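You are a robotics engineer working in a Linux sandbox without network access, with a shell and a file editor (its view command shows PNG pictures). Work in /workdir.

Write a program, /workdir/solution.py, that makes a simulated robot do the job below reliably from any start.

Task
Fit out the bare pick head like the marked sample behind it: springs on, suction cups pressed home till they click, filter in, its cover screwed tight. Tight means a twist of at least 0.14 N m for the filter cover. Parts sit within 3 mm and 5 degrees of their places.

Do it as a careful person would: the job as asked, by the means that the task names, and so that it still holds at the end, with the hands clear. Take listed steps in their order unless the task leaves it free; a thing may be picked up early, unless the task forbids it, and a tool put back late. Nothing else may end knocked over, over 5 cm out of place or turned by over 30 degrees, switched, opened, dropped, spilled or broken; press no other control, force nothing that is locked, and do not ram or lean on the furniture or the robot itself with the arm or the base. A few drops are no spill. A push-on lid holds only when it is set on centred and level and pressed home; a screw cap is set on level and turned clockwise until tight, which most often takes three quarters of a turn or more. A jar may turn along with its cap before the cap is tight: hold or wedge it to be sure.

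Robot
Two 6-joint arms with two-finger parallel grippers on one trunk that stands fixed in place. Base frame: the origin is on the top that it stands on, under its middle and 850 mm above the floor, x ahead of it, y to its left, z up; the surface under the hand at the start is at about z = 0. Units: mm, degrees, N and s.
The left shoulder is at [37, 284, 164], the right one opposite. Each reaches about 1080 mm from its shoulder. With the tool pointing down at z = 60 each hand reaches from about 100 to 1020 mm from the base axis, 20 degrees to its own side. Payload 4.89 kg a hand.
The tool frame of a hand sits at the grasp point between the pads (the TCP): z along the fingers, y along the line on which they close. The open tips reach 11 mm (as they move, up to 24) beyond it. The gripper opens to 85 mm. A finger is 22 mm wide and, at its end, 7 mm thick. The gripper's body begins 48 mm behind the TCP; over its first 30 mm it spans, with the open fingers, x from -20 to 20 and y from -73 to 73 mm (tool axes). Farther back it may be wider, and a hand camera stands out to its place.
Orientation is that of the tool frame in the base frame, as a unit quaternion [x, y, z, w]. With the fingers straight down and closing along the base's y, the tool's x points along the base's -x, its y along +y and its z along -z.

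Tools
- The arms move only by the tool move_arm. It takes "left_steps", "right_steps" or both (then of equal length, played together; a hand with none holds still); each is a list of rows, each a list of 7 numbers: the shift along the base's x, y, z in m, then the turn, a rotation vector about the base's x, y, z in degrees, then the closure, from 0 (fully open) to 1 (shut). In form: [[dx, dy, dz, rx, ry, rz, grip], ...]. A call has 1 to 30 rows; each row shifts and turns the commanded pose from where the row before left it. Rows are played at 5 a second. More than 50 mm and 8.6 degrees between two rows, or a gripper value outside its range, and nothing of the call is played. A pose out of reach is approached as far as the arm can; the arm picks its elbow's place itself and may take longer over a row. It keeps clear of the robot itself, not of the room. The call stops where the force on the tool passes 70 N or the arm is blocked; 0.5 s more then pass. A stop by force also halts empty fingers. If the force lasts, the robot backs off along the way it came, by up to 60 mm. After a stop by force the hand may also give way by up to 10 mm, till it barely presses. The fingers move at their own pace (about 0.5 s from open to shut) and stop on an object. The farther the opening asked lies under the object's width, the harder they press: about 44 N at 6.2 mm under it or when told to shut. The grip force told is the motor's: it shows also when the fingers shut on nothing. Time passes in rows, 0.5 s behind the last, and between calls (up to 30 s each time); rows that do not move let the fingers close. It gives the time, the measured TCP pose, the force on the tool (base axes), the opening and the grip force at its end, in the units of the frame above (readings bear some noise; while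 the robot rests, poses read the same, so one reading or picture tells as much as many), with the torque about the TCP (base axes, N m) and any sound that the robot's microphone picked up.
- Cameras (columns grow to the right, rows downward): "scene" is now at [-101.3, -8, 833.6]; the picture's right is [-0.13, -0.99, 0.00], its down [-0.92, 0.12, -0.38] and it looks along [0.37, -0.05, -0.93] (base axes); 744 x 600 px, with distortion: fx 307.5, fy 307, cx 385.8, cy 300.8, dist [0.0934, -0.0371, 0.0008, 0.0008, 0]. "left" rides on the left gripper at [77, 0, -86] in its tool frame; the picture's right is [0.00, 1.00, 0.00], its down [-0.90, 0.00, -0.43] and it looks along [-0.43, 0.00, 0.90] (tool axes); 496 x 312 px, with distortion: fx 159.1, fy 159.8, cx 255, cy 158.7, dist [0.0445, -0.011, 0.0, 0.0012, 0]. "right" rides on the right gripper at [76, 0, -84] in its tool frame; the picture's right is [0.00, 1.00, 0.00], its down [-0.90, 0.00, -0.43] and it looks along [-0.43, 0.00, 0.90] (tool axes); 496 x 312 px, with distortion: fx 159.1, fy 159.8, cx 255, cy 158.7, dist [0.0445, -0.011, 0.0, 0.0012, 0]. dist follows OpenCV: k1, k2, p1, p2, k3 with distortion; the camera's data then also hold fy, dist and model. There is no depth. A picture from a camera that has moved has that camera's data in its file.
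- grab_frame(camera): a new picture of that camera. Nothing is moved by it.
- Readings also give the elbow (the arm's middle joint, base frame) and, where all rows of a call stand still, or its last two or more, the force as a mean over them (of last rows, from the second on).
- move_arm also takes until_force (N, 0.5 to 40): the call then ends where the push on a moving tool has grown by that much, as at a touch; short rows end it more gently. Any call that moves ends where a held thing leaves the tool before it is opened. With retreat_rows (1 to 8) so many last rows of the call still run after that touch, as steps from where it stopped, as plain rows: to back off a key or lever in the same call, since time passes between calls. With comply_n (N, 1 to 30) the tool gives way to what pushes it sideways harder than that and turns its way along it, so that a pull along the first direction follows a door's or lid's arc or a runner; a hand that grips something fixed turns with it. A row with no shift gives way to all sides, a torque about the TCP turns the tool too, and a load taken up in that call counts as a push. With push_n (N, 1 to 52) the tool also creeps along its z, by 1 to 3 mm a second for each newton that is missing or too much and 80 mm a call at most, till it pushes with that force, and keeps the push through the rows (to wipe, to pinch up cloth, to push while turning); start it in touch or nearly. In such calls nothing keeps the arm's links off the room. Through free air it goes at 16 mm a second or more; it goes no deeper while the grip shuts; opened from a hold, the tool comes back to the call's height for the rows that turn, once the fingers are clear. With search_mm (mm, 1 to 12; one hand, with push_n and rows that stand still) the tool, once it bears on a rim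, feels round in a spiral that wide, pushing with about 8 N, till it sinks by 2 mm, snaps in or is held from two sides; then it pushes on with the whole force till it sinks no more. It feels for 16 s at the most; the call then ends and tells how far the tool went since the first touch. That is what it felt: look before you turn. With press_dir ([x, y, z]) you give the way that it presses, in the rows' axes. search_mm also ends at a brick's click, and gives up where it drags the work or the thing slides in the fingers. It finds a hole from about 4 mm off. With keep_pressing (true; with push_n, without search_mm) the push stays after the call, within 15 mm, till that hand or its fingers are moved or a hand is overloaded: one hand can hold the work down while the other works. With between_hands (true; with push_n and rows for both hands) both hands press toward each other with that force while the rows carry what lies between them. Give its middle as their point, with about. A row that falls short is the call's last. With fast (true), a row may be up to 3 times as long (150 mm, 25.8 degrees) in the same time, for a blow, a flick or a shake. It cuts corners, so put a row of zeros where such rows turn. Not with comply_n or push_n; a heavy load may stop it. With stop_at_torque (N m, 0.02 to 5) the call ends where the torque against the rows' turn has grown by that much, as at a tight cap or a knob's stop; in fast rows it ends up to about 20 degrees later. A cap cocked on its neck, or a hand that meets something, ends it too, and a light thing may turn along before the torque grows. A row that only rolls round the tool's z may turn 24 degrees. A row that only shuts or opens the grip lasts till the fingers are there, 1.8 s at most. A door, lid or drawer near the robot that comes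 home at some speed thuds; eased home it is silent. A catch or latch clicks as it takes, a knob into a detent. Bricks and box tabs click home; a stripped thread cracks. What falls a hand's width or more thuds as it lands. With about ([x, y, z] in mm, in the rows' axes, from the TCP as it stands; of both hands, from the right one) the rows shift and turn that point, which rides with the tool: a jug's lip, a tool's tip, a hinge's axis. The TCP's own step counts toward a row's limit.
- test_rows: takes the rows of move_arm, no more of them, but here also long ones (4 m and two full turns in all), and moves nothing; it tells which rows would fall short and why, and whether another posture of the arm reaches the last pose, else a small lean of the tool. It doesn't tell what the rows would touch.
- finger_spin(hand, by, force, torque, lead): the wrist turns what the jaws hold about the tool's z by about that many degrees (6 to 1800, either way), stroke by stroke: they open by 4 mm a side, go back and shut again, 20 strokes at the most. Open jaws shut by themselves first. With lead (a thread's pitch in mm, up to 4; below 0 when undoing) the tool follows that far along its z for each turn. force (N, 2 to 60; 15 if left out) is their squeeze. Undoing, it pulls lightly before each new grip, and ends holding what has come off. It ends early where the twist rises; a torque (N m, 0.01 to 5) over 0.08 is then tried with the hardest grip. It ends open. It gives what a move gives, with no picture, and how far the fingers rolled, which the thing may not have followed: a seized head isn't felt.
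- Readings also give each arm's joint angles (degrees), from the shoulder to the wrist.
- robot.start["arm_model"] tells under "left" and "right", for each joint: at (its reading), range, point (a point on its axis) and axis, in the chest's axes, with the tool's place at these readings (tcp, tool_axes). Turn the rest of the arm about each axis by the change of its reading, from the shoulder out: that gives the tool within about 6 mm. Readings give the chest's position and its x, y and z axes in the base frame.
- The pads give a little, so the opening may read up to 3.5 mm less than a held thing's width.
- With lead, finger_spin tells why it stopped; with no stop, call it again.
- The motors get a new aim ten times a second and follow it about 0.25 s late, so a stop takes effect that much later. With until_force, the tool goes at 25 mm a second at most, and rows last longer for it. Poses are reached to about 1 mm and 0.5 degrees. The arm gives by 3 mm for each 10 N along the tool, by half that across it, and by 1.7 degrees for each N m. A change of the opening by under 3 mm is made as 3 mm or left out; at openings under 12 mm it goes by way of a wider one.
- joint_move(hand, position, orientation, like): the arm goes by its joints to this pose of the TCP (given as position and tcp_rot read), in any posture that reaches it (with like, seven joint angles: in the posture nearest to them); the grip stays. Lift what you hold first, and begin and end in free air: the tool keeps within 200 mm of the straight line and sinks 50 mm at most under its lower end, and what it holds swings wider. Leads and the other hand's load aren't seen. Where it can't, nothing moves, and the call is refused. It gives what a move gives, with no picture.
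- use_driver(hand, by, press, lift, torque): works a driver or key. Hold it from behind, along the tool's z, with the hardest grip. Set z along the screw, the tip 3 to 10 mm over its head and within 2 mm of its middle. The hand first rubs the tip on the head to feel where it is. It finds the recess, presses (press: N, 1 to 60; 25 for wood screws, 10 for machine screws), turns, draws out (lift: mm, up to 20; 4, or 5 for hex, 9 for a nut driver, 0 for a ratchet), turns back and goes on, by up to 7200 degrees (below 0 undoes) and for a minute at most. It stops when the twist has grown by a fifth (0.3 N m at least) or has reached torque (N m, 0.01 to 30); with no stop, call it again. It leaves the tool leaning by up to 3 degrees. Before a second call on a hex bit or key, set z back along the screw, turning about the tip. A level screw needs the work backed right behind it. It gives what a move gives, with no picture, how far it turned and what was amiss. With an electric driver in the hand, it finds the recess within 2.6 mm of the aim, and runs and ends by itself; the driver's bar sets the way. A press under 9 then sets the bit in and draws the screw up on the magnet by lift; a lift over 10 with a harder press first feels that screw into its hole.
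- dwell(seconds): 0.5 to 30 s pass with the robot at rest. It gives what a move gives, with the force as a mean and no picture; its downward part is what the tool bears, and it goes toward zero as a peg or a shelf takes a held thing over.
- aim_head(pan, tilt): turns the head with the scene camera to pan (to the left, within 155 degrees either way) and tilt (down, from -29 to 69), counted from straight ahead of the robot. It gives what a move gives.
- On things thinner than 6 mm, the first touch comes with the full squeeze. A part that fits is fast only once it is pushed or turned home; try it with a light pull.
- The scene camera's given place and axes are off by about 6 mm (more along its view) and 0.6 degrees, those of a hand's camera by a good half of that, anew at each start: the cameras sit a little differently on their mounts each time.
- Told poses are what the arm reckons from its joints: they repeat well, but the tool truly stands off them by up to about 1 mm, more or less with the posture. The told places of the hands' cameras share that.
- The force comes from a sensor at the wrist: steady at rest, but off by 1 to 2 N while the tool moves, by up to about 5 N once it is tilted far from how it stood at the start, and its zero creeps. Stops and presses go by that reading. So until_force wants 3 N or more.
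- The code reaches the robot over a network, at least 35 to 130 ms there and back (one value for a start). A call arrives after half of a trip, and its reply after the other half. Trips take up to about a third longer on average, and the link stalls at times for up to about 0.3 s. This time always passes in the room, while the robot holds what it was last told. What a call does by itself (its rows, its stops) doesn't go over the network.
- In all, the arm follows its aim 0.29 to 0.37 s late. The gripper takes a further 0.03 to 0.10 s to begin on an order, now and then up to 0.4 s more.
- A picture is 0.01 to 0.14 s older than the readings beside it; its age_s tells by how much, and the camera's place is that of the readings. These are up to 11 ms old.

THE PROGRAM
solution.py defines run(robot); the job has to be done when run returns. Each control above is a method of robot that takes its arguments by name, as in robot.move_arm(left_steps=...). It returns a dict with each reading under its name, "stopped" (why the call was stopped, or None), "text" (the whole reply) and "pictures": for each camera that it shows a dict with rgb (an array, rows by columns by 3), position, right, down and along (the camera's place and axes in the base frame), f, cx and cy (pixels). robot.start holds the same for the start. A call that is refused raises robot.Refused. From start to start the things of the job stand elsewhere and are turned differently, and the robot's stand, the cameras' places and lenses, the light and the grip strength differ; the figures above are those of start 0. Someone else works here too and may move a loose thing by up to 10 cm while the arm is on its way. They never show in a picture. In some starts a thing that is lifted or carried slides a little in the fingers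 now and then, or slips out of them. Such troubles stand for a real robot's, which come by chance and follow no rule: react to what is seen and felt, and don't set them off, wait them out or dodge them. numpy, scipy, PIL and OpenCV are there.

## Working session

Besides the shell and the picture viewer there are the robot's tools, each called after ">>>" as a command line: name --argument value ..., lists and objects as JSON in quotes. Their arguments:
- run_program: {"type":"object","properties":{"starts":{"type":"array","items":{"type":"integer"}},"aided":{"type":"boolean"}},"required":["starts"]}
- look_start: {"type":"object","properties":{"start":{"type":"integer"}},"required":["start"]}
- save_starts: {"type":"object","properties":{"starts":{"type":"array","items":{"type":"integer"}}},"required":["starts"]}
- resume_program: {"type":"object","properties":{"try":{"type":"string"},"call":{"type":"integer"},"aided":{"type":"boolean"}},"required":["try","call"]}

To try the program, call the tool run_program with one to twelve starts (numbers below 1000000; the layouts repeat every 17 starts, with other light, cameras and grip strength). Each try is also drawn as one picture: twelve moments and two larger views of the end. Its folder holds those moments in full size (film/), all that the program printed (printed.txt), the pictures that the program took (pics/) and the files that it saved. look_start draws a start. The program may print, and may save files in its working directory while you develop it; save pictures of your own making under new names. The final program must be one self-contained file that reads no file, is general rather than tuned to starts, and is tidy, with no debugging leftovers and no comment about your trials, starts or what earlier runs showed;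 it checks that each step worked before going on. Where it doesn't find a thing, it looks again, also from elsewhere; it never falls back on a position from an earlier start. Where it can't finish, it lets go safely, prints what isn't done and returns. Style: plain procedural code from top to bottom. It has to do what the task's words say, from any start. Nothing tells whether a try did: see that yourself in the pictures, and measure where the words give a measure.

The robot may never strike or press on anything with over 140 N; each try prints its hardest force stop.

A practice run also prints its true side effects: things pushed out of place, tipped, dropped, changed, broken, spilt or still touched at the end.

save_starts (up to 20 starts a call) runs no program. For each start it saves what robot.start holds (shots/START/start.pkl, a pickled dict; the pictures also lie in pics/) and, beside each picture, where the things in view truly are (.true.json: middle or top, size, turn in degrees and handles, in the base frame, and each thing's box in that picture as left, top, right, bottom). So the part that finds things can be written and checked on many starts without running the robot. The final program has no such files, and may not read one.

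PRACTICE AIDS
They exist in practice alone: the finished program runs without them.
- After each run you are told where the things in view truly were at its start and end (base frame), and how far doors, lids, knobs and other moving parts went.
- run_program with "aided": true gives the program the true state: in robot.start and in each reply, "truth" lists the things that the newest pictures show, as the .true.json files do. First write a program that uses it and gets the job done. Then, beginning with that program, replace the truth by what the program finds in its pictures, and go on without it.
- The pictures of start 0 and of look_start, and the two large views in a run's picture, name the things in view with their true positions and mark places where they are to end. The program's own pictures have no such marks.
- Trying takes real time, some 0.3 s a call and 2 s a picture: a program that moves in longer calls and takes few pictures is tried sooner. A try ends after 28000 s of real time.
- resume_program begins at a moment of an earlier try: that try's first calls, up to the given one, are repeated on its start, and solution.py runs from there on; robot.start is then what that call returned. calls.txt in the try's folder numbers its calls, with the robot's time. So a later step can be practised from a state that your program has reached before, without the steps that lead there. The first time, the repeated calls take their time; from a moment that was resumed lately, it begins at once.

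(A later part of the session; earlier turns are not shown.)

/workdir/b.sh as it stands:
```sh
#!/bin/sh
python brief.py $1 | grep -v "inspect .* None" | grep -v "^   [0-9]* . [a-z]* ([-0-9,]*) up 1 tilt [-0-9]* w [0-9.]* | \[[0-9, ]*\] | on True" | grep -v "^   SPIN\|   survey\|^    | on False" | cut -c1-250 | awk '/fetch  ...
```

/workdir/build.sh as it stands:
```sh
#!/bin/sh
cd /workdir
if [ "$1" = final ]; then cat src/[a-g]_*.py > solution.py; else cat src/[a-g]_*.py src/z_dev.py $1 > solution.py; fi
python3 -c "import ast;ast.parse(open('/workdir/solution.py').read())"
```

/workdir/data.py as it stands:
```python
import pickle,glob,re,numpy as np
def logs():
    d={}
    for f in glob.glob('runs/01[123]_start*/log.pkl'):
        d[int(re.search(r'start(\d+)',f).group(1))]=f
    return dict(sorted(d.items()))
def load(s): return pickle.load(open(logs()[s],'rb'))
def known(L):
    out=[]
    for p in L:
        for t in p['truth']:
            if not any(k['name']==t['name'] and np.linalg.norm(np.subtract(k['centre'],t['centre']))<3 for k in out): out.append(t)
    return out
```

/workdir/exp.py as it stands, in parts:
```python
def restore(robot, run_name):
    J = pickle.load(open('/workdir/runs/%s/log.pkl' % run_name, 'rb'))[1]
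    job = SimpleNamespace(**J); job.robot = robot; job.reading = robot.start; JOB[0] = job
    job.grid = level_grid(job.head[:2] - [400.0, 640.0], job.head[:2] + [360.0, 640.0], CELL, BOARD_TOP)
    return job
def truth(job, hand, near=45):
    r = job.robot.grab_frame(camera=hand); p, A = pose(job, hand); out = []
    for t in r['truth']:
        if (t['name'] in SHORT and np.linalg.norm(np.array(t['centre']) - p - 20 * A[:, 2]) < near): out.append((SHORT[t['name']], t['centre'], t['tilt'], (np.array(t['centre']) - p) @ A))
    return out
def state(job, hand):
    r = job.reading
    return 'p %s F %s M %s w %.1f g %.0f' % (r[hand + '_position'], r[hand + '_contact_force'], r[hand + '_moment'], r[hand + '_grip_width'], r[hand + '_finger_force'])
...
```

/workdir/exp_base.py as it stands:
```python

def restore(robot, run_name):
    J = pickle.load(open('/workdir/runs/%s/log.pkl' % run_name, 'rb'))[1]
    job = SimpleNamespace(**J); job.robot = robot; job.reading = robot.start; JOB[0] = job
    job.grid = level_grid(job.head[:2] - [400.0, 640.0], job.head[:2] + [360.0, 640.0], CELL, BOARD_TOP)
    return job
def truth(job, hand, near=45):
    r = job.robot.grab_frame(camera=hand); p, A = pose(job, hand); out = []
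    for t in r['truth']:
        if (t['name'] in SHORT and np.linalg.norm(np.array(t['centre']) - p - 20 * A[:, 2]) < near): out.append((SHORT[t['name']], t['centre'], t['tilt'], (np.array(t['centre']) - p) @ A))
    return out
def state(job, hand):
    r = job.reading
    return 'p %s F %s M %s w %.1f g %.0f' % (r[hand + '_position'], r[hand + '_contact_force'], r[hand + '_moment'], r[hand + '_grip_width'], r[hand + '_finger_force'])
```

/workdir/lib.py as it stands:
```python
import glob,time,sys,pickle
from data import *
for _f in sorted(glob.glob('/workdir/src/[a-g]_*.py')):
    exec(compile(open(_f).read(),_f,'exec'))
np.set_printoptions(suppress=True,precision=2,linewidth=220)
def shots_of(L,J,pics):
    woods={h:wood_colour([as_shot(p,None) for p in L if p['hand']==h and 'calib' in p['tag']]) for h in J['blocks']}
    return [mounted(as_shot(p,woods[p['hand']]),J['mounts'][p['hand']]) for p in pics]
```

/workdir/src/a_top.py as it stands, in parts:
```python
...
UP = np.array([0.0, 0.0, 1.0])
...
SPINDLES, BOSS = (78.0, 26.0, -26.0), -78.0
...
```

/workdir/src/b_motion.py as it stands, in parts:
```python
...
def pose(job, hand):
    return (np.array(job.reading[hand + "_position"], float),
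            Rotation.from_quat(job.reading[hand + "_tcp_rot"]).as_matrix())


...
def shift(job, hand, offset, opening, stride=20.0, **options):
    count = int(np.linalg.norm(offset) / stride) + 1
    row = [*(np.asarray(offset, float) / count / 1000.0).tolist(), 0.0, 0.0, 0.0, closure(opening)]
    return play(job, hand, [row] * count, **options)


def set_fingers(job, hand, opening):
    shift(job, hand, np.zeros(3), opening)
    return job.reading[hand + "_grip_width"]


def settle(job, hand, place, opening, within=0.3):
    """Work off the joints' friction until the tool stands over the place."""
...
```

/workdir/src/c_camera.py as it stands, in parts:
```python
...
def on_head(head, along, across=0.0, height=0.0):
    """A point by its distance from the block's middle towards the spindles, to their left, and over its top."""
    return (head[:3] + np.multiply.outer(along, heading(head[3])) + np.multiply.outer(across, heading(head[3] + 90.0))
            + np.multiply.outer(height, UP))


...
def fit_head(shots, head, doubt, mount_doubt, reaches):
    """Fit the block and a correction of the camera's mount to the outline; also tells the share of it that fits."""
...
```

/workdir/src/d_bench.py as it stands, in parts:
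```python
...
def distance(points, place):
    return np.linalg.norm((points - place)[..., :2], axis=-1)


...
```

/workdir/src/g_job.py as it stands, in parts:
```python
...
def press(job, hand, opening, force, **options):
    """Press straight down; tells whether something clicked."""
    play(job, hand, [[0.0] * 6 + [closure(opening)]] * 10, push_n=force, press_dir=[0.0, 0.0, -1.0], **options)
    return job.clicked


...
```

```bash
cd /workdir; ./b.sh 030 | cut -c1-230
```

```text
== runs/030_start70
   102 l spring (204,169) up 1 tilt -0 w 14.0 | [69, 66]
   #124-127 t149 is_on left spring 78.0 -> True dev
   130 l spring (203,249) up 1 tilt 12 w 13.2 | [70, 67]
   #152-155 t191 is_on left spring 26.0 -> True dev
   161 l spring (123,48) up 1 tilt 0 w 13.7 | [70, 66]
   #177-180 t228 is_on left spring -26.0 -> True dev
   187 r cup (119,-193) up 1 tilt 12 w 13.7
   # 220 mount RAISED Mishap('the cup does not go on')
    | put down
   #226-229 t353 is_on right cup 78.0 -> False dev
   278 r cup (148,-114) up 1 tilt -0 w 13.7 | [89, 88]
   #298-301 t454 is_on right cup 78.0 -> True dev
   304 r cup (170,-18) up 0 tilt -25 w 13.7 | put down
   323 r cup (172,-0) up 1 tilt -0 w 14.0 | [99, 87]
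   #343-346 t524 is_on right cup 26.0 -> True dev
   349 r cup (196,-286) up 1 tilt 12 w 13.7 | [87, 85]
   #367-370 t562 is_on right cup -26.0 -> True dev
   373 r filter (341,-47) up 1 tilt -0 w 17.1 | [69]
   #394-397 t596 is_on right filter -78.0 -> True dev
   400 r cover (333,-190) up 1 tilt 0 w 32.5 | [76]
   #418-421 t631 is_on right cover -78.0 -> True dev
   #449-453 t752 touch_top right cover -78.0 -> -4.3
   #421-454 t754 screw_cover right -> None twists [0.01, 0.0, -0.01, -0.01, -0.01, -0.01, -0.01, -0.01, -0.01, 0.13, 0.11, 0.16, 0.17, 0.16, 0.18, 0.19, 0.18, 0.21, 0.22, 0.0]
== runs/030_start72
   102 l spring (203,178) up 1 tilt -0 w 13.2 | [70, 67]
   #124-127 t150 is_on left spring 78.0 -> True dev
   130 l spring (240,260) up 1 tilt 0 w 13.5 | [70, 67]
   #152-155 t189 is_on left spring 26.0 -> True dev
   158 l spring (217,204) up 1 tilt 0 w 13.5 | [71, 68]
   #177-180 t224 is_on left spring -26.0 -> True dev
   186 r cup (187,-106) up 1 tilt -0 w 13.2 | ERR [-0.2, 1.1, 2.5] tilt 0 | [91, 90]
   #209-212 t275 is_on right cup 78.0 -> True dev
   215 r cup (237,-236) up 1 tilt -0 w 13.5 | [89, 88]
   #239-242 t312 is_on right cup 26.0 -> True dev
   245 r cup (200,-248) up 1 tilt 12 w 13.5 | [88, 86]
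   #264-267 t346 is_on right cup -26.0 -> True dev
   273 l filter (314,189) up 1 tilt 0 w 17.5 | [70]
   #289-292 t388 is_on left filter -78.0 -> True dev
   298 r cover (271,-191) up 1 tilt -0 w 32.8 | [76]
   #321-324 t438 is_on right cover -78.0 -> True dev
   #349-354 t553 touch_top right cover -78.0 -> -4.4
   #324-355 t554 screw_cover right -> None twists [0.0, -0.02, -0.01, -0.01, 0.0, -0.01, 0.0, 0.0, -0.03, 0.17, 0.18, 0.16, 0.21, 0.22, 0.22, 0.25, 0.01]
== runs/030_start73
   102 l spring (309,227) up 1 tilt -0 w 14.0
   # 111 ['carry'] move_arm stopped in row 8 (left hand): the held thing left the tool; the commanded pose is now the measured one ['heard: thud']
   # 111 carry RAISED Mishap('the left hand did not get where it was sent (stopped in row 8 (left hand): the held thing left the tool; the commanded pose is now the measured one)')
   #114-117 t135 is_on left spring 78.0 -> False dev
   166 l spring (308,190) up 1 tilt 0 w 13.6
   # 175 ['carry'] move_arm stopped in row 3 (left hand): the held thing left the tool; the commanded pose is now the measured one []
   # 175 carry RAISED Mishap('the left hand did not get where it was sent (stopped in row 3 (left hand): the held thing left the tool; the commanded pose is now the measured one)')
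   #178-181 t218 is_on left spring 78.0 -> False dev
   254 l spring (308,190) up 1 tilt 0 w 13.2 | [70, 67]
   #276-279 t348 is_on left spring 78.0 -> True dev
   288 l spring (332,257) up 1 tilt 0 w 14.0 | [71, 68]
   #310-313 t393 is_on left spring 26.0 -> True dev
   316 l spring (233,150) up 1 tilt -0 w 13.2 | [70, 67]
   #337-340 t430 is_on left spring -26.0 -> True dev
   346 r cup (279,-241) up 1 tilt -0 w 14.0 | [96, 84]
   #369-372 t480 is_on right cup 78.0 -> True dev
   375 r cup (207,-199) up 1 tilt -0 w 14.0 | [98, 86]
   #397-400 t516 is_on right cup 26.0 -> True dev
   403 r cup (262,-163) up 1 tilt -0 w 14.0 | [96, 84]
   #424-427 t550 is_on right cup -26.0 -> True dev
   433 l filter (150,7) up 1 tilt -0 w 18.0 | [70]
   #455-458 t599 is_on left filter -78.0 -> True dev
   464 r cover (186,-120) up 1 tilt 0 w 32.8 | [77]
   #480-483 t644 is_on right cover -78.0 -> True dev
   #504-509 t756 touch_top right cover -78.0 -> -4.5
   #483-510 t757 screw_cover right -> None twists [-0.02, -0.03, -0.02, -0.02, -0.02, -0.02, -0.03, -0.02, -0.04, 0.2, 0.18, 0.22, -0.03]
== runs/030_start74
   102 l spring (172,210) up 1 tilt 12 w 13.3 | [70, 67]
   #126-129 t161 is_on left spring 78.0 -> True dev
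   132 l spring (139,228) up 1 tilt 12 w 13.9 | [70, 67]
   #154-157 t201 is_on left spring 26.0 -> True dev
   166 l spring (103,296) up 1 tilt 62 w 13.9 | [62, 59]
   #193-196 t253 is_on left spring -26.0 -> True dev
   199 l cup (138,3) up 1 tilt -0 w 13.6 | [97, 87]
   #222-225 t290 is_on left cup 78.0 -> True dev
   231 r cup (104,-154) up 1 tilt 0 w 13.6 | [96, 88]
   #254-257 t345 is_on right cup 26.0 -> True dev
   260 r cup (198,-271) up 1 tilt 12 w 13.6 | ERR [1.8, 0.1, 0.3] tilt 0 | [88, 87]
   #277-280 t378 is_on right cup -26.0 -> True dev
   286 l filter (312,2) up 1 tilt 0 w 18.0 | [70]
   #302-305 t422 is_on left filter -78.0 -> True dev
   311 r cover (265,-215) up 1 tilt 0 w 32.8 | [75]
   #327-330 t467 is_on right cover -78.0 -> True dev
   #346-350 t575 touch_top right cover -78.0 -> -4.4
   #330-351 t577 screw_cover right -> None twists [-0.02, -0.01, -0.02, -0.02, -0.02, 0.19, 0.23, -0.02]
== runs/030_start75
   102 l spring (295,237) up 1 tilt 0 w 14.1 | [69, 66]
   #118-121 t143 is_on left spring 78.0 -> True dev
   # 137 pick RAISED Mishap('the fingers met something on the way to the spring')
   #137-140 t168 is_on left spring 26.0 -> False dev
   198 l spring (252,354) up 1 tilt 12 w 13.2 | [69, 67]
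   #217-220 t273 is_on left spring 26.0 -> True dev
   223 l spring (316,151) up 0 tilt -20 w 14.1 | [54, 51]
   #245-248 t316 is_on left spring -26.0 -> True dev
   254 r cup (88,-263) up 1 tilt 32 w 13.2 | [96, 85]
   #272-275 t362 is_on right cup 78.0 -> True dev
   278 r cup (259,-259) up 1 tilt 0 w 13.2 | [89, 88]
   #300-303 t404 is_on right cup 26.0 -> True dev
   306 r cup (158,-126) up 1 tilt -0 w 12.8 | [89, 88]
   #322-325 t433 is_on right cup -26.0 -> True dev
   331 l filter (183,228) up 1 tilt 12 w 17.2 | [69]
   #346-349 t474 is_on left filter -78.0 -> True dev
   358 r cover (331,-207) up 1 tilt 0 w 32.8 | [76]
   #374-377 t519 is_on right cover -78.0 -> True dev
   #396-400 t628 touch_top right cover -78.0 -> -4.4
   #377-401 t629 screw_cover right -> None twists [0.0, 0.0, -0.01, 0.02, 0.0, 0.01, 0.01, -0.02, -0.02, 0.23, 0.0]
== runs/030_start76
   102 l spring (184,100) up 1 tilt -0 w 14.0 | [69, 67]
   #119-122 t140 is_on left spring 78.0 -> True dev
   125 l spring (180,152) up 1 tilt -0 w 13.6 | [70, 67]
   #147-150 t176 is_on left spring 26.0 -> True dev
   156 l spring (194,262) up 1 tilt 12 w 13.6 | [70, 67]
   #178-181 t218 is_on left spring -26.0 -> True dev
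   186 r cup (306,-217) up 1 tilt -0 w 13.2 | [89, 87]
   #202-205 t265 is_on right cup 78.0 -> True dev
   208 r cup (97,-179) up 1 tilt 12 w 12.8 | [94, 86]
   #226-229 t300 is_on right cup 26.0 -> True dev
   232 r cup (240,-238) up 1 tilt -0 w 13.2 | [96, 88]
   #250-253 t333 is_on right cup -26.0 -> True dev
   259 l filter (267,317) up 1 tilt 12 w 17.2 | [69]
   #280-283 t381 is_on left filter -78.0 -> True dev
   290 r cover (166,-188) up 1 tilt -0 w 32.5 | [76]
   #307-310 t427 is_on right cover -78.0 -> True dev
   #334-338 t544 touch_top right cover -78.0 -> -5.0
   #310-339 t545 screw_cover right -> None twists [0.03, 0.03, 0.03, 0.0, -0.02, 0.16, 0.17, 0.13, 0.19, 0.1, 0.21, 0.2, 0.2, 0.21, 0.24, 0.02]
== runs/030_start77
   107 l spring (304,340) up 1 tilt 0 w 13.2 | [71, 68]
   #127-130 t156 is_on left spring 78.0 -> True dev
   133 l spring (311,293) up 1 tilt -0 w 13.7 | [70, 67]
   #150-153 t191 is_on left spring 26.0 -> True dev
   156 l spring (300,249) up 1 tilt -0 w 14.0 | [71, 68]
   #183-186 t235 is_on left spring -26.0 -> True dev
   192 r cup (190,-197) up 1 tilt -0 w 13.2 | [98, 87]
   #210-213 t281 is_on right cup 78.0 -> True dev
   216 r cup (179,-7) up 1 tilt -0 w 13.2 | [98, 88]
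   #239-242 t316 is_on right cup 26.0 -> True dev
   245 r cup (190,-114) up 1 tilt -0 w 13.2 | [89, 87]
   #265-268 t350 is_on right cup -26.0 -> True dev
   # 277 pick RAISED Mishap('the filter is no longer where it was')
   #277-280 t374 is_on left filter -78.0 -> False dev
   331 l filter (162,37) up 1 tilt 0 w 17.6 | [70]
   #350-353 t473 is_on left filter -78.0 -> True dev
   359 r cover (283,-166) up 1 tilt 0 w 32.5 | [76]
   #376-379 t519 is_on right cover -78.0 -> True dev
   #400-404 t631 touch_top right cover -78.0 -> -4.4
   #379-405 t632 screw_cover right -> None twists [0.01, 0.01, 0.01, 0.01, -0.01, 0.0, 0.0, 0.01, -0.01, 0.19, 0.2, 0.24, -0.02]
== runs/030_start78
   106 l spring (290,224) up 1 tilt -0 w 13.6 | [107, 107, 106, 106, 106, 106, 66]
   #179-182 t210 is_on left spring 78.0 -> True dev
   185 l spring (290,269) up 1 tilt -0 w 13.9 | [71, 68]
   #211-214 t254 is_on left spring 26.0 -> True dev
   220 l spring (204,247) up 1 tilt 12 w 13.9 | [71, 67]
   #242-245 t300 is_on left spring -26.0 -> True dev
   250 r cup (271,-240) up 1 tilt 0 w 13.9 | [98, 86]
   #272-275 t348 is_on right cup 78.0 -> True dev
   278 r cup (348,-200) up 1 tilt 0 w 14.3 | [98, 87]
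   #304-307 t388 is_on right cup 26.0 -> True dev
   310 r cup (91,-106) up 1 tilt -0 w 13.9 | [89, 86]
   #330-333 t429 is_on right cup -26.0 -> True dev
   339 l filter (52,109) up 1 tilt 22 w 18.0 | [82, 83, 84, 83, 84, 84, 68]
   #403-406 t527 is_on left filter -78.0 -> True dev
   412 r cover (353,-146) up 1 tilt 0 w 32.5 | [76]
   #432-435 t576 is_on right cover -78.0 -> True dev
   #457-461 t690 touch_top right cover -78.0 -> -4.7
   #435-462 t691 screw_cover right -> None twists [0.01, 0.02, 0.01, 0.01, 0.01, 0.0, 0.0, 0.0, -0.01, 0.17, 0.21, 0.18, 0.23, 0.0]
== runs/030_start79
   117 l spring (293,296) up 1 tilt -0 w 13.5 | [69, 67]
   #136-139 t151 is_on left spring 78.0 -> True dev
   142 l spring (270,334) up 1 tilt 12 w 13.5 | [70, 67]
   #158-161 t186 is_on left spring 26.0 -> True dev
   167 l spring (239,420) up 0 tilt -30 w 14.0 | [56, 54]
   #191-194 t240 is_on left spring -26.0 -> True dev
   199 r cup (93,-142) up 1 tilt -0 w 13.5 | [98, 88]
   #222-225 t294 is_on right cup 78.0 -> True dev
   228 r cup (334,-179) up 1 tilt -0 w 13.5 | [90, 89]
   #250-253 t333 is_on right cup 26.0 -> True dev
   259 l cup (197,33) up 1 tilt 0 w 13.5 | [90, 88]
   #283-286 t387 is_on left cup -26.0 -> True dev
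   289 l filter (83,265) up 1 tilt 32 w 17.5 | [66]
   #309-312 t421 is_on left filter -78.0 -> True dev
   318 r cover (292,-115) up 1 tilt 0 w 32.5 | [76]
   #335-338 t464 is_on right cover -78.0 -> True dev
   #355-359 t569 touch_top right cover -78.0 -> -4.6
   #338-360 t570 screw_cover right -> None twists [-0.01, -0.01, -0.01, 0.19, 0.21, 0.21, 0.21, 0.23, -0.01]
== runs/030_start80
   83 l spring (270,541) up 1 tilt 0 w 13.7 | [70, 67]
   #105-108 t136 is_on left spring 78.0 -> True dev
   117 l spring (277,655) up 1 tilt 0 w 14.0 | [70, 67]
   #133-136 t174 is_on left spring 26.0 -> True dev
   139 l spring (338,393) up 1 tilt 0 w 14.0 | [70, 68]
   #161-164 t214 is_on left spring -26.0 -> True dev
   167 l cup (110,3) up 1 tilt -0 w 13.1 | [97, 87]
   #184-187 t251 is_on left cup 78.0 -> True dev
   190 l cup (365,120) up 1 tilt -0 w 13.1 | [90, 89]
   #206-209 t286 is_on left cup 26.0 -> True dev
   212 l cup (355,229) up 1 tilt -0 w 13.1 | [90, 88]
   #229-232 t320 is_on left cup -26.0 -> True dev
   235 l filter (123,685) up 1 tilt 0 w 17.6 | [69]
   #251-254 t359 is_on left filter -78.0 -> True dev
   257 l cover (363,44) up 1 tilt 0 w 32.8 | [76]
   #280-283 t397 is_on left cover -78.0 -> True dev
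   #302-306 t514 touch_top left cover -78.0 -> -4.5
   #283-307 t515 screw_cover left -> None twists [0.03, 0.02, 0.0, 0.24, 0.24, 0.23, 0.24, 0.23, 0.2, 0.26, 0.01]
== runs/030_start81
   119 l spring (149,158) up 1 tilt -0 w 14.1 | [71, 67]
   #137-140 t154 is_on left spring 78.0 -> True dev
   146 l spring (121,222) up 1 tilt 12 w 13.7 | [70, 67]
   #168-171 t194 is_on left spring 26.0 -> True dev
   177 l spring (83,246) up 1 tilt 22 w 13.7 | [68, 66]
   #199-202 t238 is_on left spring -26.0 -> True dev
   207 r cup (151,-7) up 1 tilt -0 w 13.7 | [90, 89]
   #224-227 t284 is_on right cup 78.0 -> True dev
   230 r cup (99,-58) up 1 tilt -0 w 13.2 | [89, 88]
   #247-250 t321 is_on right cup 26.0 -> True dev
   # 263 pick RAISED Mishap('the cup is not in the fingers')
   #266-269 t344 is_on right cup -26.0 -> False dev
   330 r cup (135,-159) up 1 tilt -0 w 13.2 | [96, 88]
   #349-352 t440 is_on right cup -26.0 -> True dev
   358 l filter (242,254) up 1 tilt 12 w 17.6 | [69]
   #373-376 t482 is_on left filter -78.0 -> True dev
   382 r cover (340,-44) up 1 tilt -0 w 32.3 | [76]
   #398-401 t524 is_on right cover -78.0 -> True dev
   #417-424 t635 touch_top right cover -78.0 -> -4.0
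   #401-425 t636 screw_cover right -> None twists [0.02, 0.01, -0.03, 0.21, 0.23, 0.23, 0.24, 0.01]
== runs/030_start82
   105 l spring (173,270) up 1 tilt 12 w 13.7 | [70, 68]
   #126-129 t149 is_on left spring 78.0 -> True dev
   132 l spring (148,232) up 1 tilt 12 w 14.1
   # 141 ['carry'] move_arm stopped in row 10 (left hand): the held thing left the tool; the commanded pose is now the measured one ['heard: thud']
   # 141 carry RAISED Mishap('the left hand did not get where it was sent (stopped in row 10 (left hand): the held thing left the tool; the commanded pose is now the measured one)')
   #144-147 t172 is_on left spring 26.0 -> False dev
   206 l spring (166,90) up 1 tilt -0 w 13.3 | [70, 67]
   #228-231 t279 is_on left spring 26.0 -> True dev
   237 l spring (211,99) up 0 tilt -20 w 14.1 | [54, 51]
   #259-262 t326 is_on left spring -26.0 -> True dev
   268 r cup (247,-331) up 1 tilt 12 w 12.6 | [97, 85]
   #293-296 t381 is_on right cup 78.0 -> True dev
   299 r cup (135,-125) up 1 tilt -0 w 13.3 | [98, 87]
   #315-318 t410 is_on right cup 26.0 -> True dev
   # 326 pick RAISED Mishap('the cup is not in the fingers')
   #329-332 t428 is_on right cup -26.0 -> False dev
   # 397 fetch RAISED Mishap('no cup is to be seen within reach')
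   #397-400 t525 is_on left cup -26.0 -> False dev
   474 r cup (35,-195) up 1 tilt 12 w 12.9 | [87, 86]
   #497-500 t646 is_on right cup -26.0 -> True dev
   506 l filter (193,44) up 1 tilt 0 w 17.0 | ERR [0.2, -0.8, -2.7] tilt 0 | [67]
   #527-530 t694 is_on left filter -78.0 -> True dev
   536 r cover (303,-260) up 1 tilt 0 w 32.9 | [76]
   #555-558 t741 is_on right cover -78.0 -> True dev
   #571-575 t844 touch_top right cover -78.0 -> -4.5
   #558-576 t845 screw_cover right -> None twists [-0.01, -0.02, -0.03, 0.22, 0.0]
```

```bash
cd /workdir; sed -i "s/-> (\\\\w+) dev (.\*)/-> (\\\\w+) dev ?(.*)/" brief.py; grep -n "dev" brief.py; grep -h calibrate runs/030_*/notes.txt | cut -c1-140; echo; sed -n 4,9p runs/030_start78/notes.txt | cut -c1-200; grep -A6 "pick left <filter" runs/030_start78/notes.txt | cut -c1-200; echo; grep -A12 "#184-187" runs/030_start70/notes.txt | cut -c1-220; echo; grep -B3 -A2 "met something" runs/030_start75/notes.txt | cut -c1-200
```

```text
19:        m=re.search(r' is_on .*-> (\w+) dev ?(.*)',l)
 #5-29 t26 calibrate left -> None [-2.7 -2.9 -1.3 -0.5 -0.3  0.2] [275.   -0.2  28.   89.8 199.8  43.8]
 #29-55 t54 calibrate right -> None [ 2.4  1.1  1.2 -0.2 -0.   0.3] [274.5   0.2  28.   90.  199.2  43.9]
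 #5-29 t27 calibrate left -> None [ 0.1 -0.2  3.4 -0.5  0.1 -0.2] [275.4   0.3  28.   90.1 199.6  44.2]
 #29-55 t55 calibrate right -> None [ 1.1 -2.6 -1.  -0.5 -0.1  0.1] [276.2  -0.7  28.   89.9 199.1  43.9]
 #5-29 t26 calibrate left -> None [ 2.1  0.9 -7.3 -0.1 -0.   0.1] [274.9  -0.3  28.   90.1 199.6  43.7]
 #29-55 t54 calibrate right -> None [  3.9   0.7 -11.   -0.7  -0.   -0.1] [275.1   0.   28.   90.  199.6  43.7]
 #5-29 t29 calibrate left -> None [ 1.8  1.9  6.2 -0.   0.4  0.2] [225.4  49.9  28.   89.9 199.9  44. ]
 #29-55 t57 calibrate right -> None [-1.4  4.7 -5.2  0.5  0.1 -0.1] [225.9  49.8  28.   90.  199.5  43.9]
 #5-29 t26 calibrate left -> None [ 1.8  2.9  3.7 -0.   0.  -0.2] [275.    0.3  28.   89.9 199.7  43.9]
 #29-55 t54 calibrate right -> None [ 0.9  0.3  3.8 -0.1  0.2 -0. ] [274.5   0.2  28.   90.1 199.6  44. ]
 #5-29 t25 calibrate left -> None [ 3.   2.4  2.5 -0.2 -0.4  0.7] [275.5  -1.   28.   89.6 200.3  44.1]
 #29-55 t52 calibrate right -> None [-1.2  2.3 -7.3 -0.4 -0.4 -0.3] [274.7   1.   28.   90.3 199.9  44.1]
 #5-32 t32 calibrate left -> None [ 2.4  1.4  3.1 -0.1 -0.4  0.1] [275.4  50.   28.   89.9 199.7  44.1]
 #32-58 t61 calibrate right -> None [-3.6 -1.2 -3.1 -0.   0.1 -0.4] [275.   50.6  28.   90.2 199.1  43.5]
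 #5-32 t29 calibrate left -> None [ 1.1  4.7  0.9  0.6  0.1 -0.7] [275.1   0.6  28.   90.1 200.1  44.1]
 #32-59 t59 calibrate right -> None [ 2.5 -1.1  4.1 -0.1  0.3 -0.3] [275.    0.5  28.   90.  200.1  43.9]
 #5-32 t31 calibrate left -> None [ 0.9  2.3  2.7  0.  -0.  -0. ] [274.4 100.1  28.   90.  199.2  43.6]
 #32-59 t60 calibrate right -> None [-0.6 -2.6  4.7 -0.3  0.   0. ] [274.5  99.3  28.   90.1 199.5  44. ]
 #5-32 t36 calibrate left -> None [-4.4  0.9 -4.3  0.2  0.2  0.1] [275.  300.2  28.   89.9 199.1  43.6]
 #32-34 t42 calibrate right -> None [0. 0. 0. 0. 0. 0.] [275.  300.2  28.   89.9 199.1  43.6]
 #6-33 t32 calibrate left -> None [ 3.8 -0.2 -4.4  0.1  0.4  0.1] [274.6 100.4  28.   89.9 200.   44.4]
 #33-60 t62 calibrate right -> None [ 1.9  2.1  8.6  0.1 -0.3 -0. ] [274.8  99.9  28.   90.1 199.8  44.3]
 #5-29 t24 calibrate left -> None [-2.5  2.  -4.9 -0.5  0.   0.2] [275.4  -0.   28.   90.  199.4  43.7]
 #29-55 t52 calibrate right -> None [ 0.7 -2.6 -1.7 -0.4 -0.1  0.1] [274.8   0.6  28.   90.  198.8  43.4]

  #103-106 t116 inspect left -> True <spring [289.7 223.9  23. ] [0. 0. 1.]> at [289.7 223.9]
  #106-113 t132 pick left <spring <spring [289.7 223.9  23. ] [0. 0. 1.]>> -> True <spring [ 0.8  0.  24.2] 0.0> w 13.6 F 6 yaw -15 tilt -0
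  #113-115 t135 carry left 50.0 -> [275.3  77.8  67.2] yaw -60 tilt 0
     # 116 true in hand spr [ 1.3 -0.1 24.3] tilt 1 model [ 0.8  0.  24.2]
 #113-179 t208 mount left 78.0 -> None stops [107, 107, 106, 106, 106, 106, 66]
 #179-182 t210 is_on left spring 78.0 -> True dev 
  #339-346 t459 pick left <filter <filter [ 51.8 109.1  13. ] [0. 0. 1.]>> -> True <filter [-1.3  0.  20.6] -22.0> w 18.0 F 21 yaw 0 tilt 22
  #346-348 t463 carry left 25.0 -> [279.6 -82.1  67.6] yaw -45 tilt 22
     # 349 true in hand fil [-1.5  0.2 21. ] tilt 0 model [-1.3  0.  20.6]
 #346-403 t525 mount left -78.0 -> None stops [82, 83, 84, 83, 84, 84, 68]
 #403-406 t527 is_on left filter -78.0 -> True dev 
  #409-412 t541 inspect right -> True <cover [ 353.  -145.7   19. ] [0. 0. 1.]> at [ 353.  -145.7]
  #412-421 t557 pick right <cover <cover [ 353.  -145.7   19. ] [0. 0. 1.]>> -> True <cover [ 0.1 -0.  24.1] 0.0> w 32.5 F 21 yaw 15 tilt 0


  #121-124 t145 inspect left -> True None at [307.4 194.3]
  #124-127 t148 inspect left -> True None at [282.6 280.9]
  #127-130 t150 inspect left -> True <spring [252.7 354.6  15. ] [0. 0. 1.]> at [252.7 354.6]
   # 137 pick RAISED Mishap('the fingers met something on the way to the spring')
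 #137-140 t168 is_on left spring 26.0 -> False dev 
 #140-184 t211 survey 1 -> None board ([295.  237.6   8. ] 106.0) spots [(88, -264, 408), (158, -125, 396), (258, -260, 408), (183, 227, 384), (252, 354, 180), (315, 150, 304), (330, -206, 908), (307,
```

```bash
cd /workdir; cat > t_l.py <<'E'
# replay sight_head on logged pictures: offset of the station against the calibration's block
exec(open("lib.py").read())
for d in sorted(sum([glob.glob('runs/%s*'%a) for a in sys.argv[1:]],[])):
    L,J=pickle.load(open(d+'/log.pkl','rb'))
    pics=[p for p in L if p['tag'].endswith('sight_head')]
    out=[]
    for p,shot in zip(pics,shots_of(L,J,pics)):
        b=J['blocks'][p['hand']]
        head,_,share=fit_head([shot], b, [1.5, 1.5, 0, 0.5, 0, 0], np.zeros(6), (3, 1.5, 1.5))
        st=min((*SPINDLES,BOSS),key=lambda s:distance(on_head(b,s),p['tool'][0]))
        e=(on_head(head,st)-on_head(b,st))[:2]
        out.append('%d%s(%.1f,%.1f)%.0f%%'%(p['n'],p['hand'][0],*e,100*share))
    print(d[5:],' '.join(out))
E
python3 t_l.py 030; grep -A14 "pick right <cup <cup \[119" runs/030_start70/notes.txt | cut -c1-220
```

```text
030_start70 112l(-0.0,0.0)16% 145l(0.0,-0.3)100% 171l(0.1,0.0)100% 197r(-0.0,0.2)95% 288r(-0.2,0.7)100% 335r(-0.7,0.8)100% 359r(-0.1,-0.3)92% 383r(-0.6,0.0)8% 412r(-0.4,0.0)12% 424r(-0.4,0.0)12%
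030_start72 112l(0.1,0.0)20% 140l(0.1,-0.0)100% 168l(0.2,-0.3)97% 197r(-0.1,0.4)100% 227r(0.3,0.4)100% 255r(0.6,-0.0)88% 283l(0.5,0.0)76% 310r(0.1,-0.0)8% 327r(-0.1,0.0)12%
030_start73 264l(0.5,0.0)16% 298l(0.3,-0.0)100% 326l(0.0,-0.3)96% 357r(0.5,0.2)98% 385r(0.3,0.3)100% 414r(0.3,-0.2)100% 444l(0.2,0.0)76% 475r(0.6,0.0)12% 486r(-0.7,-0.0)16%
030_start74 114l(0.4,-0.0)28% 142l(0.1,-0.4)98% 181l(0.0,0.0)0% 210l(0.1,0.2)16% 242r(0.3,-0.1)100% 271r(-0.8,1.0)100% 296l(-0.3,0.0)72% 322r(-0.5,0.0)12% 333r(0.1,-0.0)12%
030_start75 112l(0.1,-0.0)20% 211l(0.2,-0.3)100% 233l(0.0,0.0)0% 266r(0.3,0.4)100% 288r(-0.3,-0.4)100% 316r(-0.0,-0.4)100% 341l(0.2,-0.2)97% 369r(-0.1,-0.0)12% 380r(0.0,-0.0)12%
030_start76 113l(-0.4,0.0)16% 135l(-0.1,-0.0)100% 166l(0.7,0.7)100% 196r(0.7,-0.0)96% 218r(-0.3,0.7)100% 243r(-1.3,0.6)100% 269l(-0.0,0.1)90% 300r(-0.9,-0.0)16% 313r(-0.2,-0.0)16%
030_start77 117l(-0.1,0.0)16% 144l(-0.1,-0.1)100% 171l(-0.3,-0.0)100% 202r(0.5,0.0)100% 227r(0.0,0.3)97% 255r(-0.1,0.4)100% 344l(-0.6,0.0)80% 369r(-0.8,-0.0)12% 382r(-0.3,-0.0)12%
030_start78 116l(0.3,0.0)20% 199l(-0.2,-0.6)100% 230l(-0.2,-0.1)98% 262r(0.1,-1.2)100% 292r(-0.5,-0.1)100% 320r(-0.7,-0.3)100% 349l(0.1,0.3)94% 424r(0.7,0.0)8% 438r(0.0,0.0)12%
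030_start79 129l(0.3,-0.0)20% 152l(0.1,-0.4)98% 180l(0.0,0.0)0% 210r(0.2,-0.0)100% 238r(0.0,-0.2)100% 271l(-0.2,-0.1)100% 304l(1.2,-1.1)96% 328r(0.2,0.0)8% 341r(0.6,0.0)8%
030_start80 93l(0.5,-0.3)100% 127l(0.7,-0.4)100% 149l(0.2,-0.5)100% 178l(0.4,-0.0)100% 200l(0.1,-0.1)97% 222l(0.3,0.2)100% 245l(-0.5,0.0)76% 269l(-0.5,0.3)97% 286l(-0.0,1.0)87%
030_start81 129l(-0.6,0.0)16% 156l(0.3,-0.5)100% 187l(0.0,0.6)97% 217r(0.5,0.0)100% 241r(-0.4,0.4)100% 343r(0.1,0.3)100% 368l(0.7,0.5)96% 393r(0.2,0.0)12% 404r(0.3,0.0)12%
030_start82 115l(-0.3,-0.0)32% 216l(0.1,-0.0)100% 248l(0.0,0.0)0% 281r(0.2,0.6)100% 309r(0.6,0.5)100% 485r(0.6,-0.3)88% 516l(0.5,0.0)80% 547r(0.7,0.0)8% 561r(-0.5,0.0)12%
```

```bash
cd /workdir; grep -A9 "#187-" runs/030_start70/notes.txt | cut -c1-220; sed -n 195,224p runs/030_start70/calls.txt | tr '\n' ';' | cut -c1-900; echo; for r in 01 02 03; do python brief.py $r 2>/dev/null | grep -o "[lr] [a-z]* ([-0-9,]*) up [-0-9]* tilt [-0-9]* w [0-9.]* | ERR.*" ; done | cut -c1-150 | tail -60
```

```text
  #187-194 t257 pick right <cup <cup [ 119.3 -192.9   10.5] [0. 0. 1.]>> -> True <cup [ 0.2  0.  18.8] -12.0> w 13.7 F 8 yaw 45 tilt 12
  #194-196 t260 carry right 20.5 -> [277.4  81.1  86.4] yaw 45 tilt 12
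     # 197 true in hand cup [-0.3  0.4 18.4] tilt 0 model [ 0.2  0.  18.8]
     # 201 ['mount'] move_arm stopped in row 10 (right hand): it sank and bears again, or is held from two sides; the commanded pose is now the measured one []
  # 220 mount RAISED Mishap('the cup does not go on')
  #220-222 t343 carry right 14.0 -> [173.7   3.2  28.9] yaw 60 tilt 12
 #220-226 t350 put_down right -> None 
 #226-229 t353 is_on right cup 78.0 -> False dev 
 #229-273 t394 survey 1 -> None board ([199.7 203.7   8. ] 88.0) spots [(148, -114, 412), (170, -19, 496), (195, -287, 324), (332, -189, 1016), (340, -47, 300), (198, 158, 0), (199, 203, 0), (201, 248, 0)]
  #275-278 t416 inspect right -> True <cup [ 148.1 -114.4   10.5] [0. 0. 1.]> at [ 148.1 -114.4]
195 257.6 s test_rows;196 260.5 s move_arm;197 260.6 s grab_frame;198 261.7 s move_arm;199 262.7 s move_arm;200 265.0 s move_arm;201 272.4 s move_arm;202 275.2 s move_arm;203 277.0 s move_arm;204 278.0 s move_arm;205 279.0 s move_arm;206 282.6 s move_arm;207 299.9 s move_arm;208 302.7 s move_arm;209 305.4 s move_arm;210 306.4 s move_arm;211 307.4 s move_arm;212 308.4 s move_arm;213 309.4 s move_arm;214 310.4 s move_arm;215 311.4 s move_arm;216 312.4 s move_arm;217 316.2 s move_arm;218 334.2 s move_arm;219 337.1 s move_arm;220 339.7 s move_arm;221 340.3 s test_rows;222 342.9 s move_arm;223 346.2 s move_arm;224 347.5 s move_arm;

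r cover (291,-115) up 1 tilt -0 w 32.4 | ERR [-2.0, -0.4, 0.0] tilt 1 | [76] | on True -0.7200000286102295
r cup (161,-79) up 1 tilt -0 w 13.7 | ERR [-0.7, 0.4, 2.2] tilt 0 | [100, 90] | on True 0.6000000238418579
r cup (120,-194) up 1 tilt 12 w 12.4 | ERR [-2.3, -0.4, 3.6] tilt 12
r cup (185,-106) up 1 tilt -0 w 13.2 | ERR [-2.3, 0.1, -0.7] tilt 1 | [97, 88] | on True 0.5099999904632568
r cover (269,-190) up 1 tilt -0 w 32.8 | ERR [-1.7, 0.2, 0.0] tilt 1 | [76] | on True -0.75
l spring (268,540) up 1 tilt -0 w 13.3 | ERR [-0.6, 0.3, 10.3] tilt 1 | [78] | on True -0.09000000357627869
r cup (305,-218) up 1 tilt 0 w 13.5 | ERR [0.2, -0.5, 4.6] tilt 0 | [94, 92] | on True 0.5299999713897705
r cup (90,-105) up 1 tilt 0 w 13.6 | ERR [1.8, 0.5, -0.5] tilt 1 | [97, 88] | on True 0.5699999928474426
r cup (89,-264) up 1 tilt 32 w 12.9 | ERR [-2.2, -0.3, 0.6] tilt 1 | [98, 86] | on True -0.75
l spring (173,270) up 1 tilt 12 w 13.7 | ERR [0.4, -0.1, -1.6] tilt 0 | [70, 65] | on True 0.09000000357627869
l spring (276,654) up 1 tilt 0 w 13.9 | ERR [-0.3, -0.2, -2.2] tilt 0 | [70, 65] | on True 
l cup (109,4) up 1 tilt 0 w 13.6 | ERR [0.5, 0.1, 3.4] tilt 0
r cup (115,-43) up 1 tilt -0 w 13.2 | ERR [-0.2, 0.0, -4.4] tilt 4 | ERR [0.6, -2.8, 18.6] tilt 19
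r cup (187,-106) up 1 tilt -0 w 13.2 | ERR [-0.2, 1.1, 2.5] tilt 0 | [91, 90] | on True 
r cup (198,-271) up 1 tilt 12 w 13.6 | ERR [1.8, 0.1, 0.3] tilt 0 | [88, 87] | on True 
l filter (193,44) up 1 tilt 0 w 17.0 | ERR [0.2, -0.8, -2.7] tilt 0 | [67] | on True 
```

```bash
cd /workdir; sed -n 186,196p runs/030_start70/calls.txt | tr '\n' ';'; cat > e1.py <<'E'
def _run(robot):
    job = restore(robot, '030_start70'); hand='right'; job.active=hand; job.held=None
    print(state(job,hand), truth(job,hand))
    for o in (8.,5.,2.,0.):
        set_fingers(job,hand,o); job.reading=job.robot.dwell(seconds=1); print(o,state(job,hand), truth(job,hand))
E
cat exp_base.py e1.py > exp.py; ./build.sh exp.py
```

```text
186 243.0 s move_arm;187 243.1 s grab_frame;188 244.1 s test_rows;189 248.4 s move_arm;190 248.5 s grab_frame;191 252.8 s move_arm;192 254.7 s move_arm;193 256.1 s move_arm;194 257.3 s move_arm;195 257.6 s test_rows;196 260.5 s move_arm;
```

>>> resume_program --try "030_start70" --call 196 --aided true

```text
start 70: the program ran to its end; ended at 272 s after 13 calls; force stops 0; side effects: ph cup1 is still touched; picture: runs/031_start70/film.png
truly, at the start (base frame, mm): spindle spring middle [202.0, 248.0, 23.0], turned -91.0 degrees; spindle spring middle [204.0, 169.0, 23.0], turned 138.0 degrees; spindle spring middle [123.0, 49.0, 15.0], turned 18.0 degrees; filter cartridge middle [341.0, -47.0, 13.0], turned 27.0 degrees; suction cup middle [149.0, -114.0, 10.0], turned 137.0 degrees; suction cup middle [120.0, -193.0, 10.0], turned -127.0 degrees; suction cup middle [196.0, -287.0, 10.0], turned -79.0 degrees; filter cover middle [334.0, -191.0, 19.0], turned -156.0 degrees; main switch middle [528.0, -295.0, 66.0], turned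 to 90.0 degrees (shut 0.0, open 90.0); start button middle [462.0, -295.0, 62.0], slid to -0.0 (shut 0.0, open 4.0); speed dial middle [528.0, -375.0, 66.0], turned to 0.0 degrees (shut -60.0, open 60.0); stop button middle [462.0, -375.0, 62.0], slid to -0.0 (shut 0.0, open 4.0); direction switch middle [528.0, -455.0, 66.0], turned to 45.0 degrees (shut -45.0, open 45.0); zero button middle [462.0, -455.0, 62.0], slid to -0.0 (shut 0.0, open 4.0); tarnished contact middle [438.0, -189.0, 5.0], turned 86.0 degrees; tarnished contact middle [430.0, -157.0, 5.0], turned -90.0 degrees
truly, at the end (base frame, mm): spindle spring middle [275.0, 26.0, 43.0], turned -148.0 degrees; spindle spring middle [275.0, 78.0, 43.0], turned 108.0 degrees; spindle spring middle [275.0, -25.0, 43.0], turned 68.0 degrees; filter cartridge middle [341.0, -47.0, 13.0], turned 27.0 degrees; suction cup middle [149.0, -114.0, 10.0], turned 137.0 degrees; suction cup middle [275.0, 79.0, 89.0], turned -126.0 degrees; suction cup middle [196.0, -287.0, 10.0], turned -79.0 degrees; filter cover middle [334.0, -191.0, 19.0], turned -156.0 degrees; bare pick head middle [275.0, 0.0, 37.0], turned -90.0 degrees; peg board middle [201.0, 204.0, 9.0], turned -91.0 degrees; tarnished contact middle [465.0, -91.0, 5.0], turned -95.0 degrees; tarnished contact middle [465.0, -125.0, 5.0], turned 80.0 degrees; yellow rework tray middle [450.0, -140.0, 14.0], turned -90.0 degrees; tarnished contact middle [430.0, -157.0, 5.0], turned -90.0 degrees; tarnished contact middle [438.0, -189.0, 5.0], turned 86.0 degrees; copper contact middle [440.0, 356.0, 5.0], turned 81.0 degrees
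truly, parts that move: main switch turns from 0 (shut) to 90 (open) degrees: 90 at the start, 90 to 90 on the way, 90 at the end; start button slides from 0 (shut) to 4 (open) mm: -0 at the start, -0 to -0 on the way, -0 at the end; speed dial turns from -60 (shut) to 60 (open) degrees: 0 at the start, 0 to 0 on the way, 0 at the end; stop button slides from 0 (shut) to 4 (open) mm: -0 at the start, -0 to -0 on the way, -0 at the end; direction switch turns from -45 (shut) to 45 (open) degrees: 45 at the start, 45 to 45 on the way, 45 at the end; zero button slides from 0 (shut) to 4 (open) mm: -0 at the start, -0 to -0 on the way, -0 at the end; emergency stop slides from 0 (shut) to 8 (open) mm: 0 at the start, 0 to 0 on the way, 0 at the end; hood lamp switch turns from 0 (shut) to 90 (open) degrees: 90 at the start, 90 to 90 on the way, 90 at the end
p [277.7, 81.1, 107.0] F [0.3, 0.7, -0.4] M [-0.09, 0.04, 0.01] w 13.7 g 8 [('spr', [275.0, 78.0, 43.0], 0, array([-9.1, -0.2, 63.5])), ('cup', [275.0, 79.0, 89.0], 0, array([-0.4,  0.4, 18.3]))]
8.0 p [277.5, 80.8, 106.7] F [0.2, 0.6, -0.5] M [-0.09, 0.04, 0.01] w 13.2 g 11 [('spr', [275.0, 78.0, 43.0], 0, array([-9.4, -0.1, 63.1])), ('cup', [275.0, 79.0, 89.0], 0, array([-0.7,  0.5, 17.9]))]
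5.0 p [277.6, 80.8, 106.7] F [0.4, 0.3, -0.6] M [-0.05, 0.06, 0.0] w 12.0 g 22 [('spr', [275.0, 78.0, 43.0], 0, array([-9.3, -0.1, 63.1])), ('cup', [275.0, 79.0, 89.0], 0, array([-0.6,  0.6, 18. ]))]
2.0 p [277.6, 80.8, 106.7] F [0.3, 0.5, -0.4] M [-0.07, 0.04, 0.01] w 12.0 g 21 [('spr', [275.0, 78.0, 43.0], 0, array([-9.3, -0.1, 63.1])), ('cup', [275.0, 79.0, 89.0], 0, array([-0.6,  0.6, 18. ]))]
0.0 p [277.6, 80.8, 106.7] F [0.0, 0.4, -0.2] M [-0.05, 0.0, 0.01] w 12.0 g 22 [('spr', [275.0, 78.0, 43.0], 0, array([-9.3, -0.1, 63.1])), ('cup', [275.0, 79.0, 89.0], 0, array([-0.6,  0.6, 18. ]))]
```

```bash
cd /workdir; cat > e1.py <<'E'
def _run(robot):
    job = restore(robot, '030_start70'); hand='right'; job.active=hand
    start = pose(job,hand); rng=np.random.default_rng(0)
    sh=5.0; set_fingers(job,hand,sh)
    for k,(dx,dy) in enumerate([(0,0),(2,0),(-2,0),(0,2),(0,-2),(2,2),(-2,-2),(2,-2),(-2,2),(3.5,0),(0,3.5)]):
        job.clicked=False
        settle(job,hand,start[0]+[dx,dy,-2],sh)
        shift(job,hand,-24.5*UP,sh,1.5,until_force=4.0); z0=pose(job,hand)[0][2]; t0=job.reading['t']
        ok=press(job,hand,sh,15.0,**({} if job.clicked else {'search_mm':4.0}))
        t=truth(job,hand,25)
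        print((dx,dy),'z0',z0,'ok',ok,'z',pose(job,hand)[0][2],'dt %.0f'%(job.reading['t']-t0),(job.reading['stopped'] or '')[-90:-45],[x[1:] for x in t if x[0]=='cup'])
        shift(job,hand,(start[0][2]-pose(job,hand)[0][2])*UP,sh,2.0)
        t=[x[1:] for x in truth(job,hand,45) if x[0]=='cup']
        print('    up',state(job,hand)[-14:],job.reading['stopped'],t)
        if job.reading[hand+'_grip_width']<9: break
E
cat exp_base.py e1.py > exp.py; ./build.sh exp.py
```

```text
(no output)
```

>>> resume_program --try "030_start70" --call 196 --aided true

```text
start 70: the program ran to its end; ended at 538 s after 126 calls; force stops 0; side effects: ph spring1 is still touched; ph cup1 is still touched; picture: runs/032_start70/film.png
truly, at the start (base frame, mm): spindle spring middle [202.0, 248.0, 23.0], turned -91.0 degrees; spindle spring middle [204.0, 169.0, 23.0], turned 138.0 degrees; spindle spring middle [123.0, 49.0, 15.0], turned 18.0 degrees; filter cartridge middle [341.0, -47.0, 13.0], turned 27.0 degrees; suction cup middle [149.0, -114.0, 10.0], turned 137.0 degrees; suction cup middle [120.0, -193.0, 10.0], turned -127.0 degrees; suction cup middle [196.0, -287.0, 10.0], turned -79.0 degrees; filter cover middle [334.0, -191.0, 19.0], turned -156.0 degrees; main switch middle [528.0, -295.0, 66.0], turned to 90.0 degrees (shut 0.0, open 90.0); start button middle [462.0, -295.0, 62.0], slid to -0.0 (shut 0.0, open 4.0); speed dial middle [528.0, -375.0, 66.0], turned to 0.0 degrees (shut -60.0, open 60.0); stop button middle [462.0, -375.0, 62.0], slid to -0.0 (shut 0.0, open 4.0); direction switch middle [528.0, -455.0, 66.0], turned to 45.0 degrees (shut -45.0, open 45.0); zero button middle [462.0, -455.0, 62.0], slid to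 -0.0 (shut 0.0, open 4.0); tarnished contact middle [438.0, -189.0, 5.0], turned 86.0 degrees; tarnished contact middle [430.0, -157.0, 5.0], turned -90.0 degrees
truly, at the end (base frame, mm): spindle spring middle [273.0, 32.0, 65.0], turned -150.0 degrees; spindle spring middle [272.0, -19.0, 57.0], turned 65.0 degrees; filter cartridge middle [341.0, -47.0, 13.0], turned 27.0 degrees; suction cup middle [149.0, -114.0, 10.0], turned 137.0 degrees; suction cup middle [271.0, 80.0, 99.0], turned -110.0 degrees; suction cup middle [196.0, -287.0, 10.0], turned -79.0 degrees; filter cover middle [334.0, -191.0, 19.0], turned -156.0 degrees; bare pick head middle [273.0, 8.0, 55.0], turned -91.0 degrees; peg board middle [201.0, 204.0, 9.0], turned -91.0 degrees; tarnished contact middle [465.0, -91.0, 5.0], turned -95.0 degrees; tarnished contact middle [465.0, -125.0, 5.0], turned 80.0 degrees; yellow rework tray middle [450.0, -140.0, 14.0], turned -90.0 degrees; tarnished contact middle [430.0, -157.0, 5.0], turned -90.0 degrees; copper contact middle [440.0, 356.0, 5.0], turned 81.0 degrees; tarnished contact middle [438.0, -189.0, 5.0], turned 86.0 degrees; copper contact middle [470.0, 354.0, 5.0], turned 97.0 degrees
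truly, parts that move: main switch turns from 0 (shut) to 90 (open) degrees: 90 at the start, 90 to 90 on the way, 90 at the end; start button slides from 0 (shut) to 4 (open) mm: -0 at the start, -0 to -0 on the way, -0 at the end; speed dial turns from -60 (shut) to 60 (open) degrees: 0 at the start, 0 to 0 on the way, 0 at the end; stop button slides from 0 (shut) to 4 (open) mm: -0 at the start, -0 to -0 on the way, -0 at the end; direction switch turns from -45 (shut) to 45 (open) degrees: 45 at the start, 45 to 45 on the way, 45 at the end; zero button slides from 0 (shut) to 4 (open) mm: -0 at the start, -0 to -0 on the way, -0 at the end
(0, 0) z0 96.3 ok True z 85.2 dt 4 ank and bears again, or is held from two side [([275.0, 78.0, 68.0], 0, array([-0.1,  0.2, 17.6]))]
    up 6] w 17.1 g 22 None [([275.0, 79.0, 89.0], 7, array([-1.1,  0.5, 17.1]))]
(2, 0) z0 104.4 ok False z 81.3 dt 10 ank and bears again, or is held from two side [([275.0, 77.0, 68.0], 0, array([ 2.2, -0. , 14. ]))]
    up 1] w 17.1 g 21 None [([275.0, 77.0, 92.0], 8, array([ 1.2,  0.4, 13.2]))]
(-2, 0) z0 91.7 ok False z 78.4 dt 11 ank and bears again, or is held from two side [([275.0, 77.0, 68.0], 0, array([ 3.6,  0.3, 11.4]))]
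    up 6] w 17.1 g 22 None [([274.0, 77.0, 94.0], 9, array([ 3.1,  0.8, 11.6]))]
(0, 2) z0 102.0 ok False z 87.7 dt 18  [([270.0, 83.0, 79.0], 5, array([3. , 0. , 9.5]))]
    up 0] w 16.8 g 22 None [([268.0, 84.0, 94.0], 10, array([ 3.2, -0.2,  9.4]))]
(0, -2) z0 85.4 ok False z 76.6 dt 18  [([274.0, 78.0, 69.0], 1, array([3.3, 0.1, 8.6]))]
    up 4] w 17.1 g 22 None [([273.0, 78.0, 94.0], 9, array([ 2.8, -0. ,  8.5]))]
(2, 2) z0 105.3 ok False z 85.1 dt 18  [([268.0, 80.0, 79.0], 7, array([3.2, 0.4, 7. ]))]
    up 4] w 16.5 g 22 None [([265.0, 80.0, 95.0], 11, array([3.2, 0.1, 7. ]))]
(-2, -2) z0 102.5 ok False z 72.7 dt 18 ank and bears again, or is held from two side [([275.0, 78.0, 68.0], 0, array([3.4, 0.5, 5.8]))]
    up 1] w 17.1 g 22 None [([275.0, 78.0, 100.0], 11, array([2.6, 0.6, 5.8]))]
(2, -2) z0 104.4 ok False z 82.3 dt 4 ank and bears again, or is held from two side [([273.0, 84.0, 78.0], 4, array([3.4, 0.8, 5.4]))]
    up 2] w 17.6 g 22 None [([273.0, 83.0, 99.0], 10, array([2.7, 0.8, 5.4]))]
(-2, 2) z0 103.6 ok False z 81.6 dt 19  [([269.0, 82.0, 79.0], 6, array([3.6, 0.2, 3.7]))]
    up 4] w 16.8 g 21 None [([266.0, 79.0, 100.0], 13, array([3.3, 0.6, 3.4]))]
(3.5, 0) z0 103.8 ok False z 82.3 dt 5 ank and bears again, or is held from two side [([270.0, 88.0, 80.0], 6, array([4.1, 0.5, 3.9]))]
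    up 2] w 16.8 g 22 None [([270.0, 88.0, 104.0], 18, array([4.2, 0.6, 4.6]))]
(0, 3.5) z0 84.2 ok False z 81.5 dt 17  [([271.0, 84.0, 79.0], 5, array([5. , 0.6, 4.6]))]
    up 6] w 17.6 g 21 None [([271.0, 80.0, 99.0], 11, array([5.3, 1.2, 5.1]))]
```

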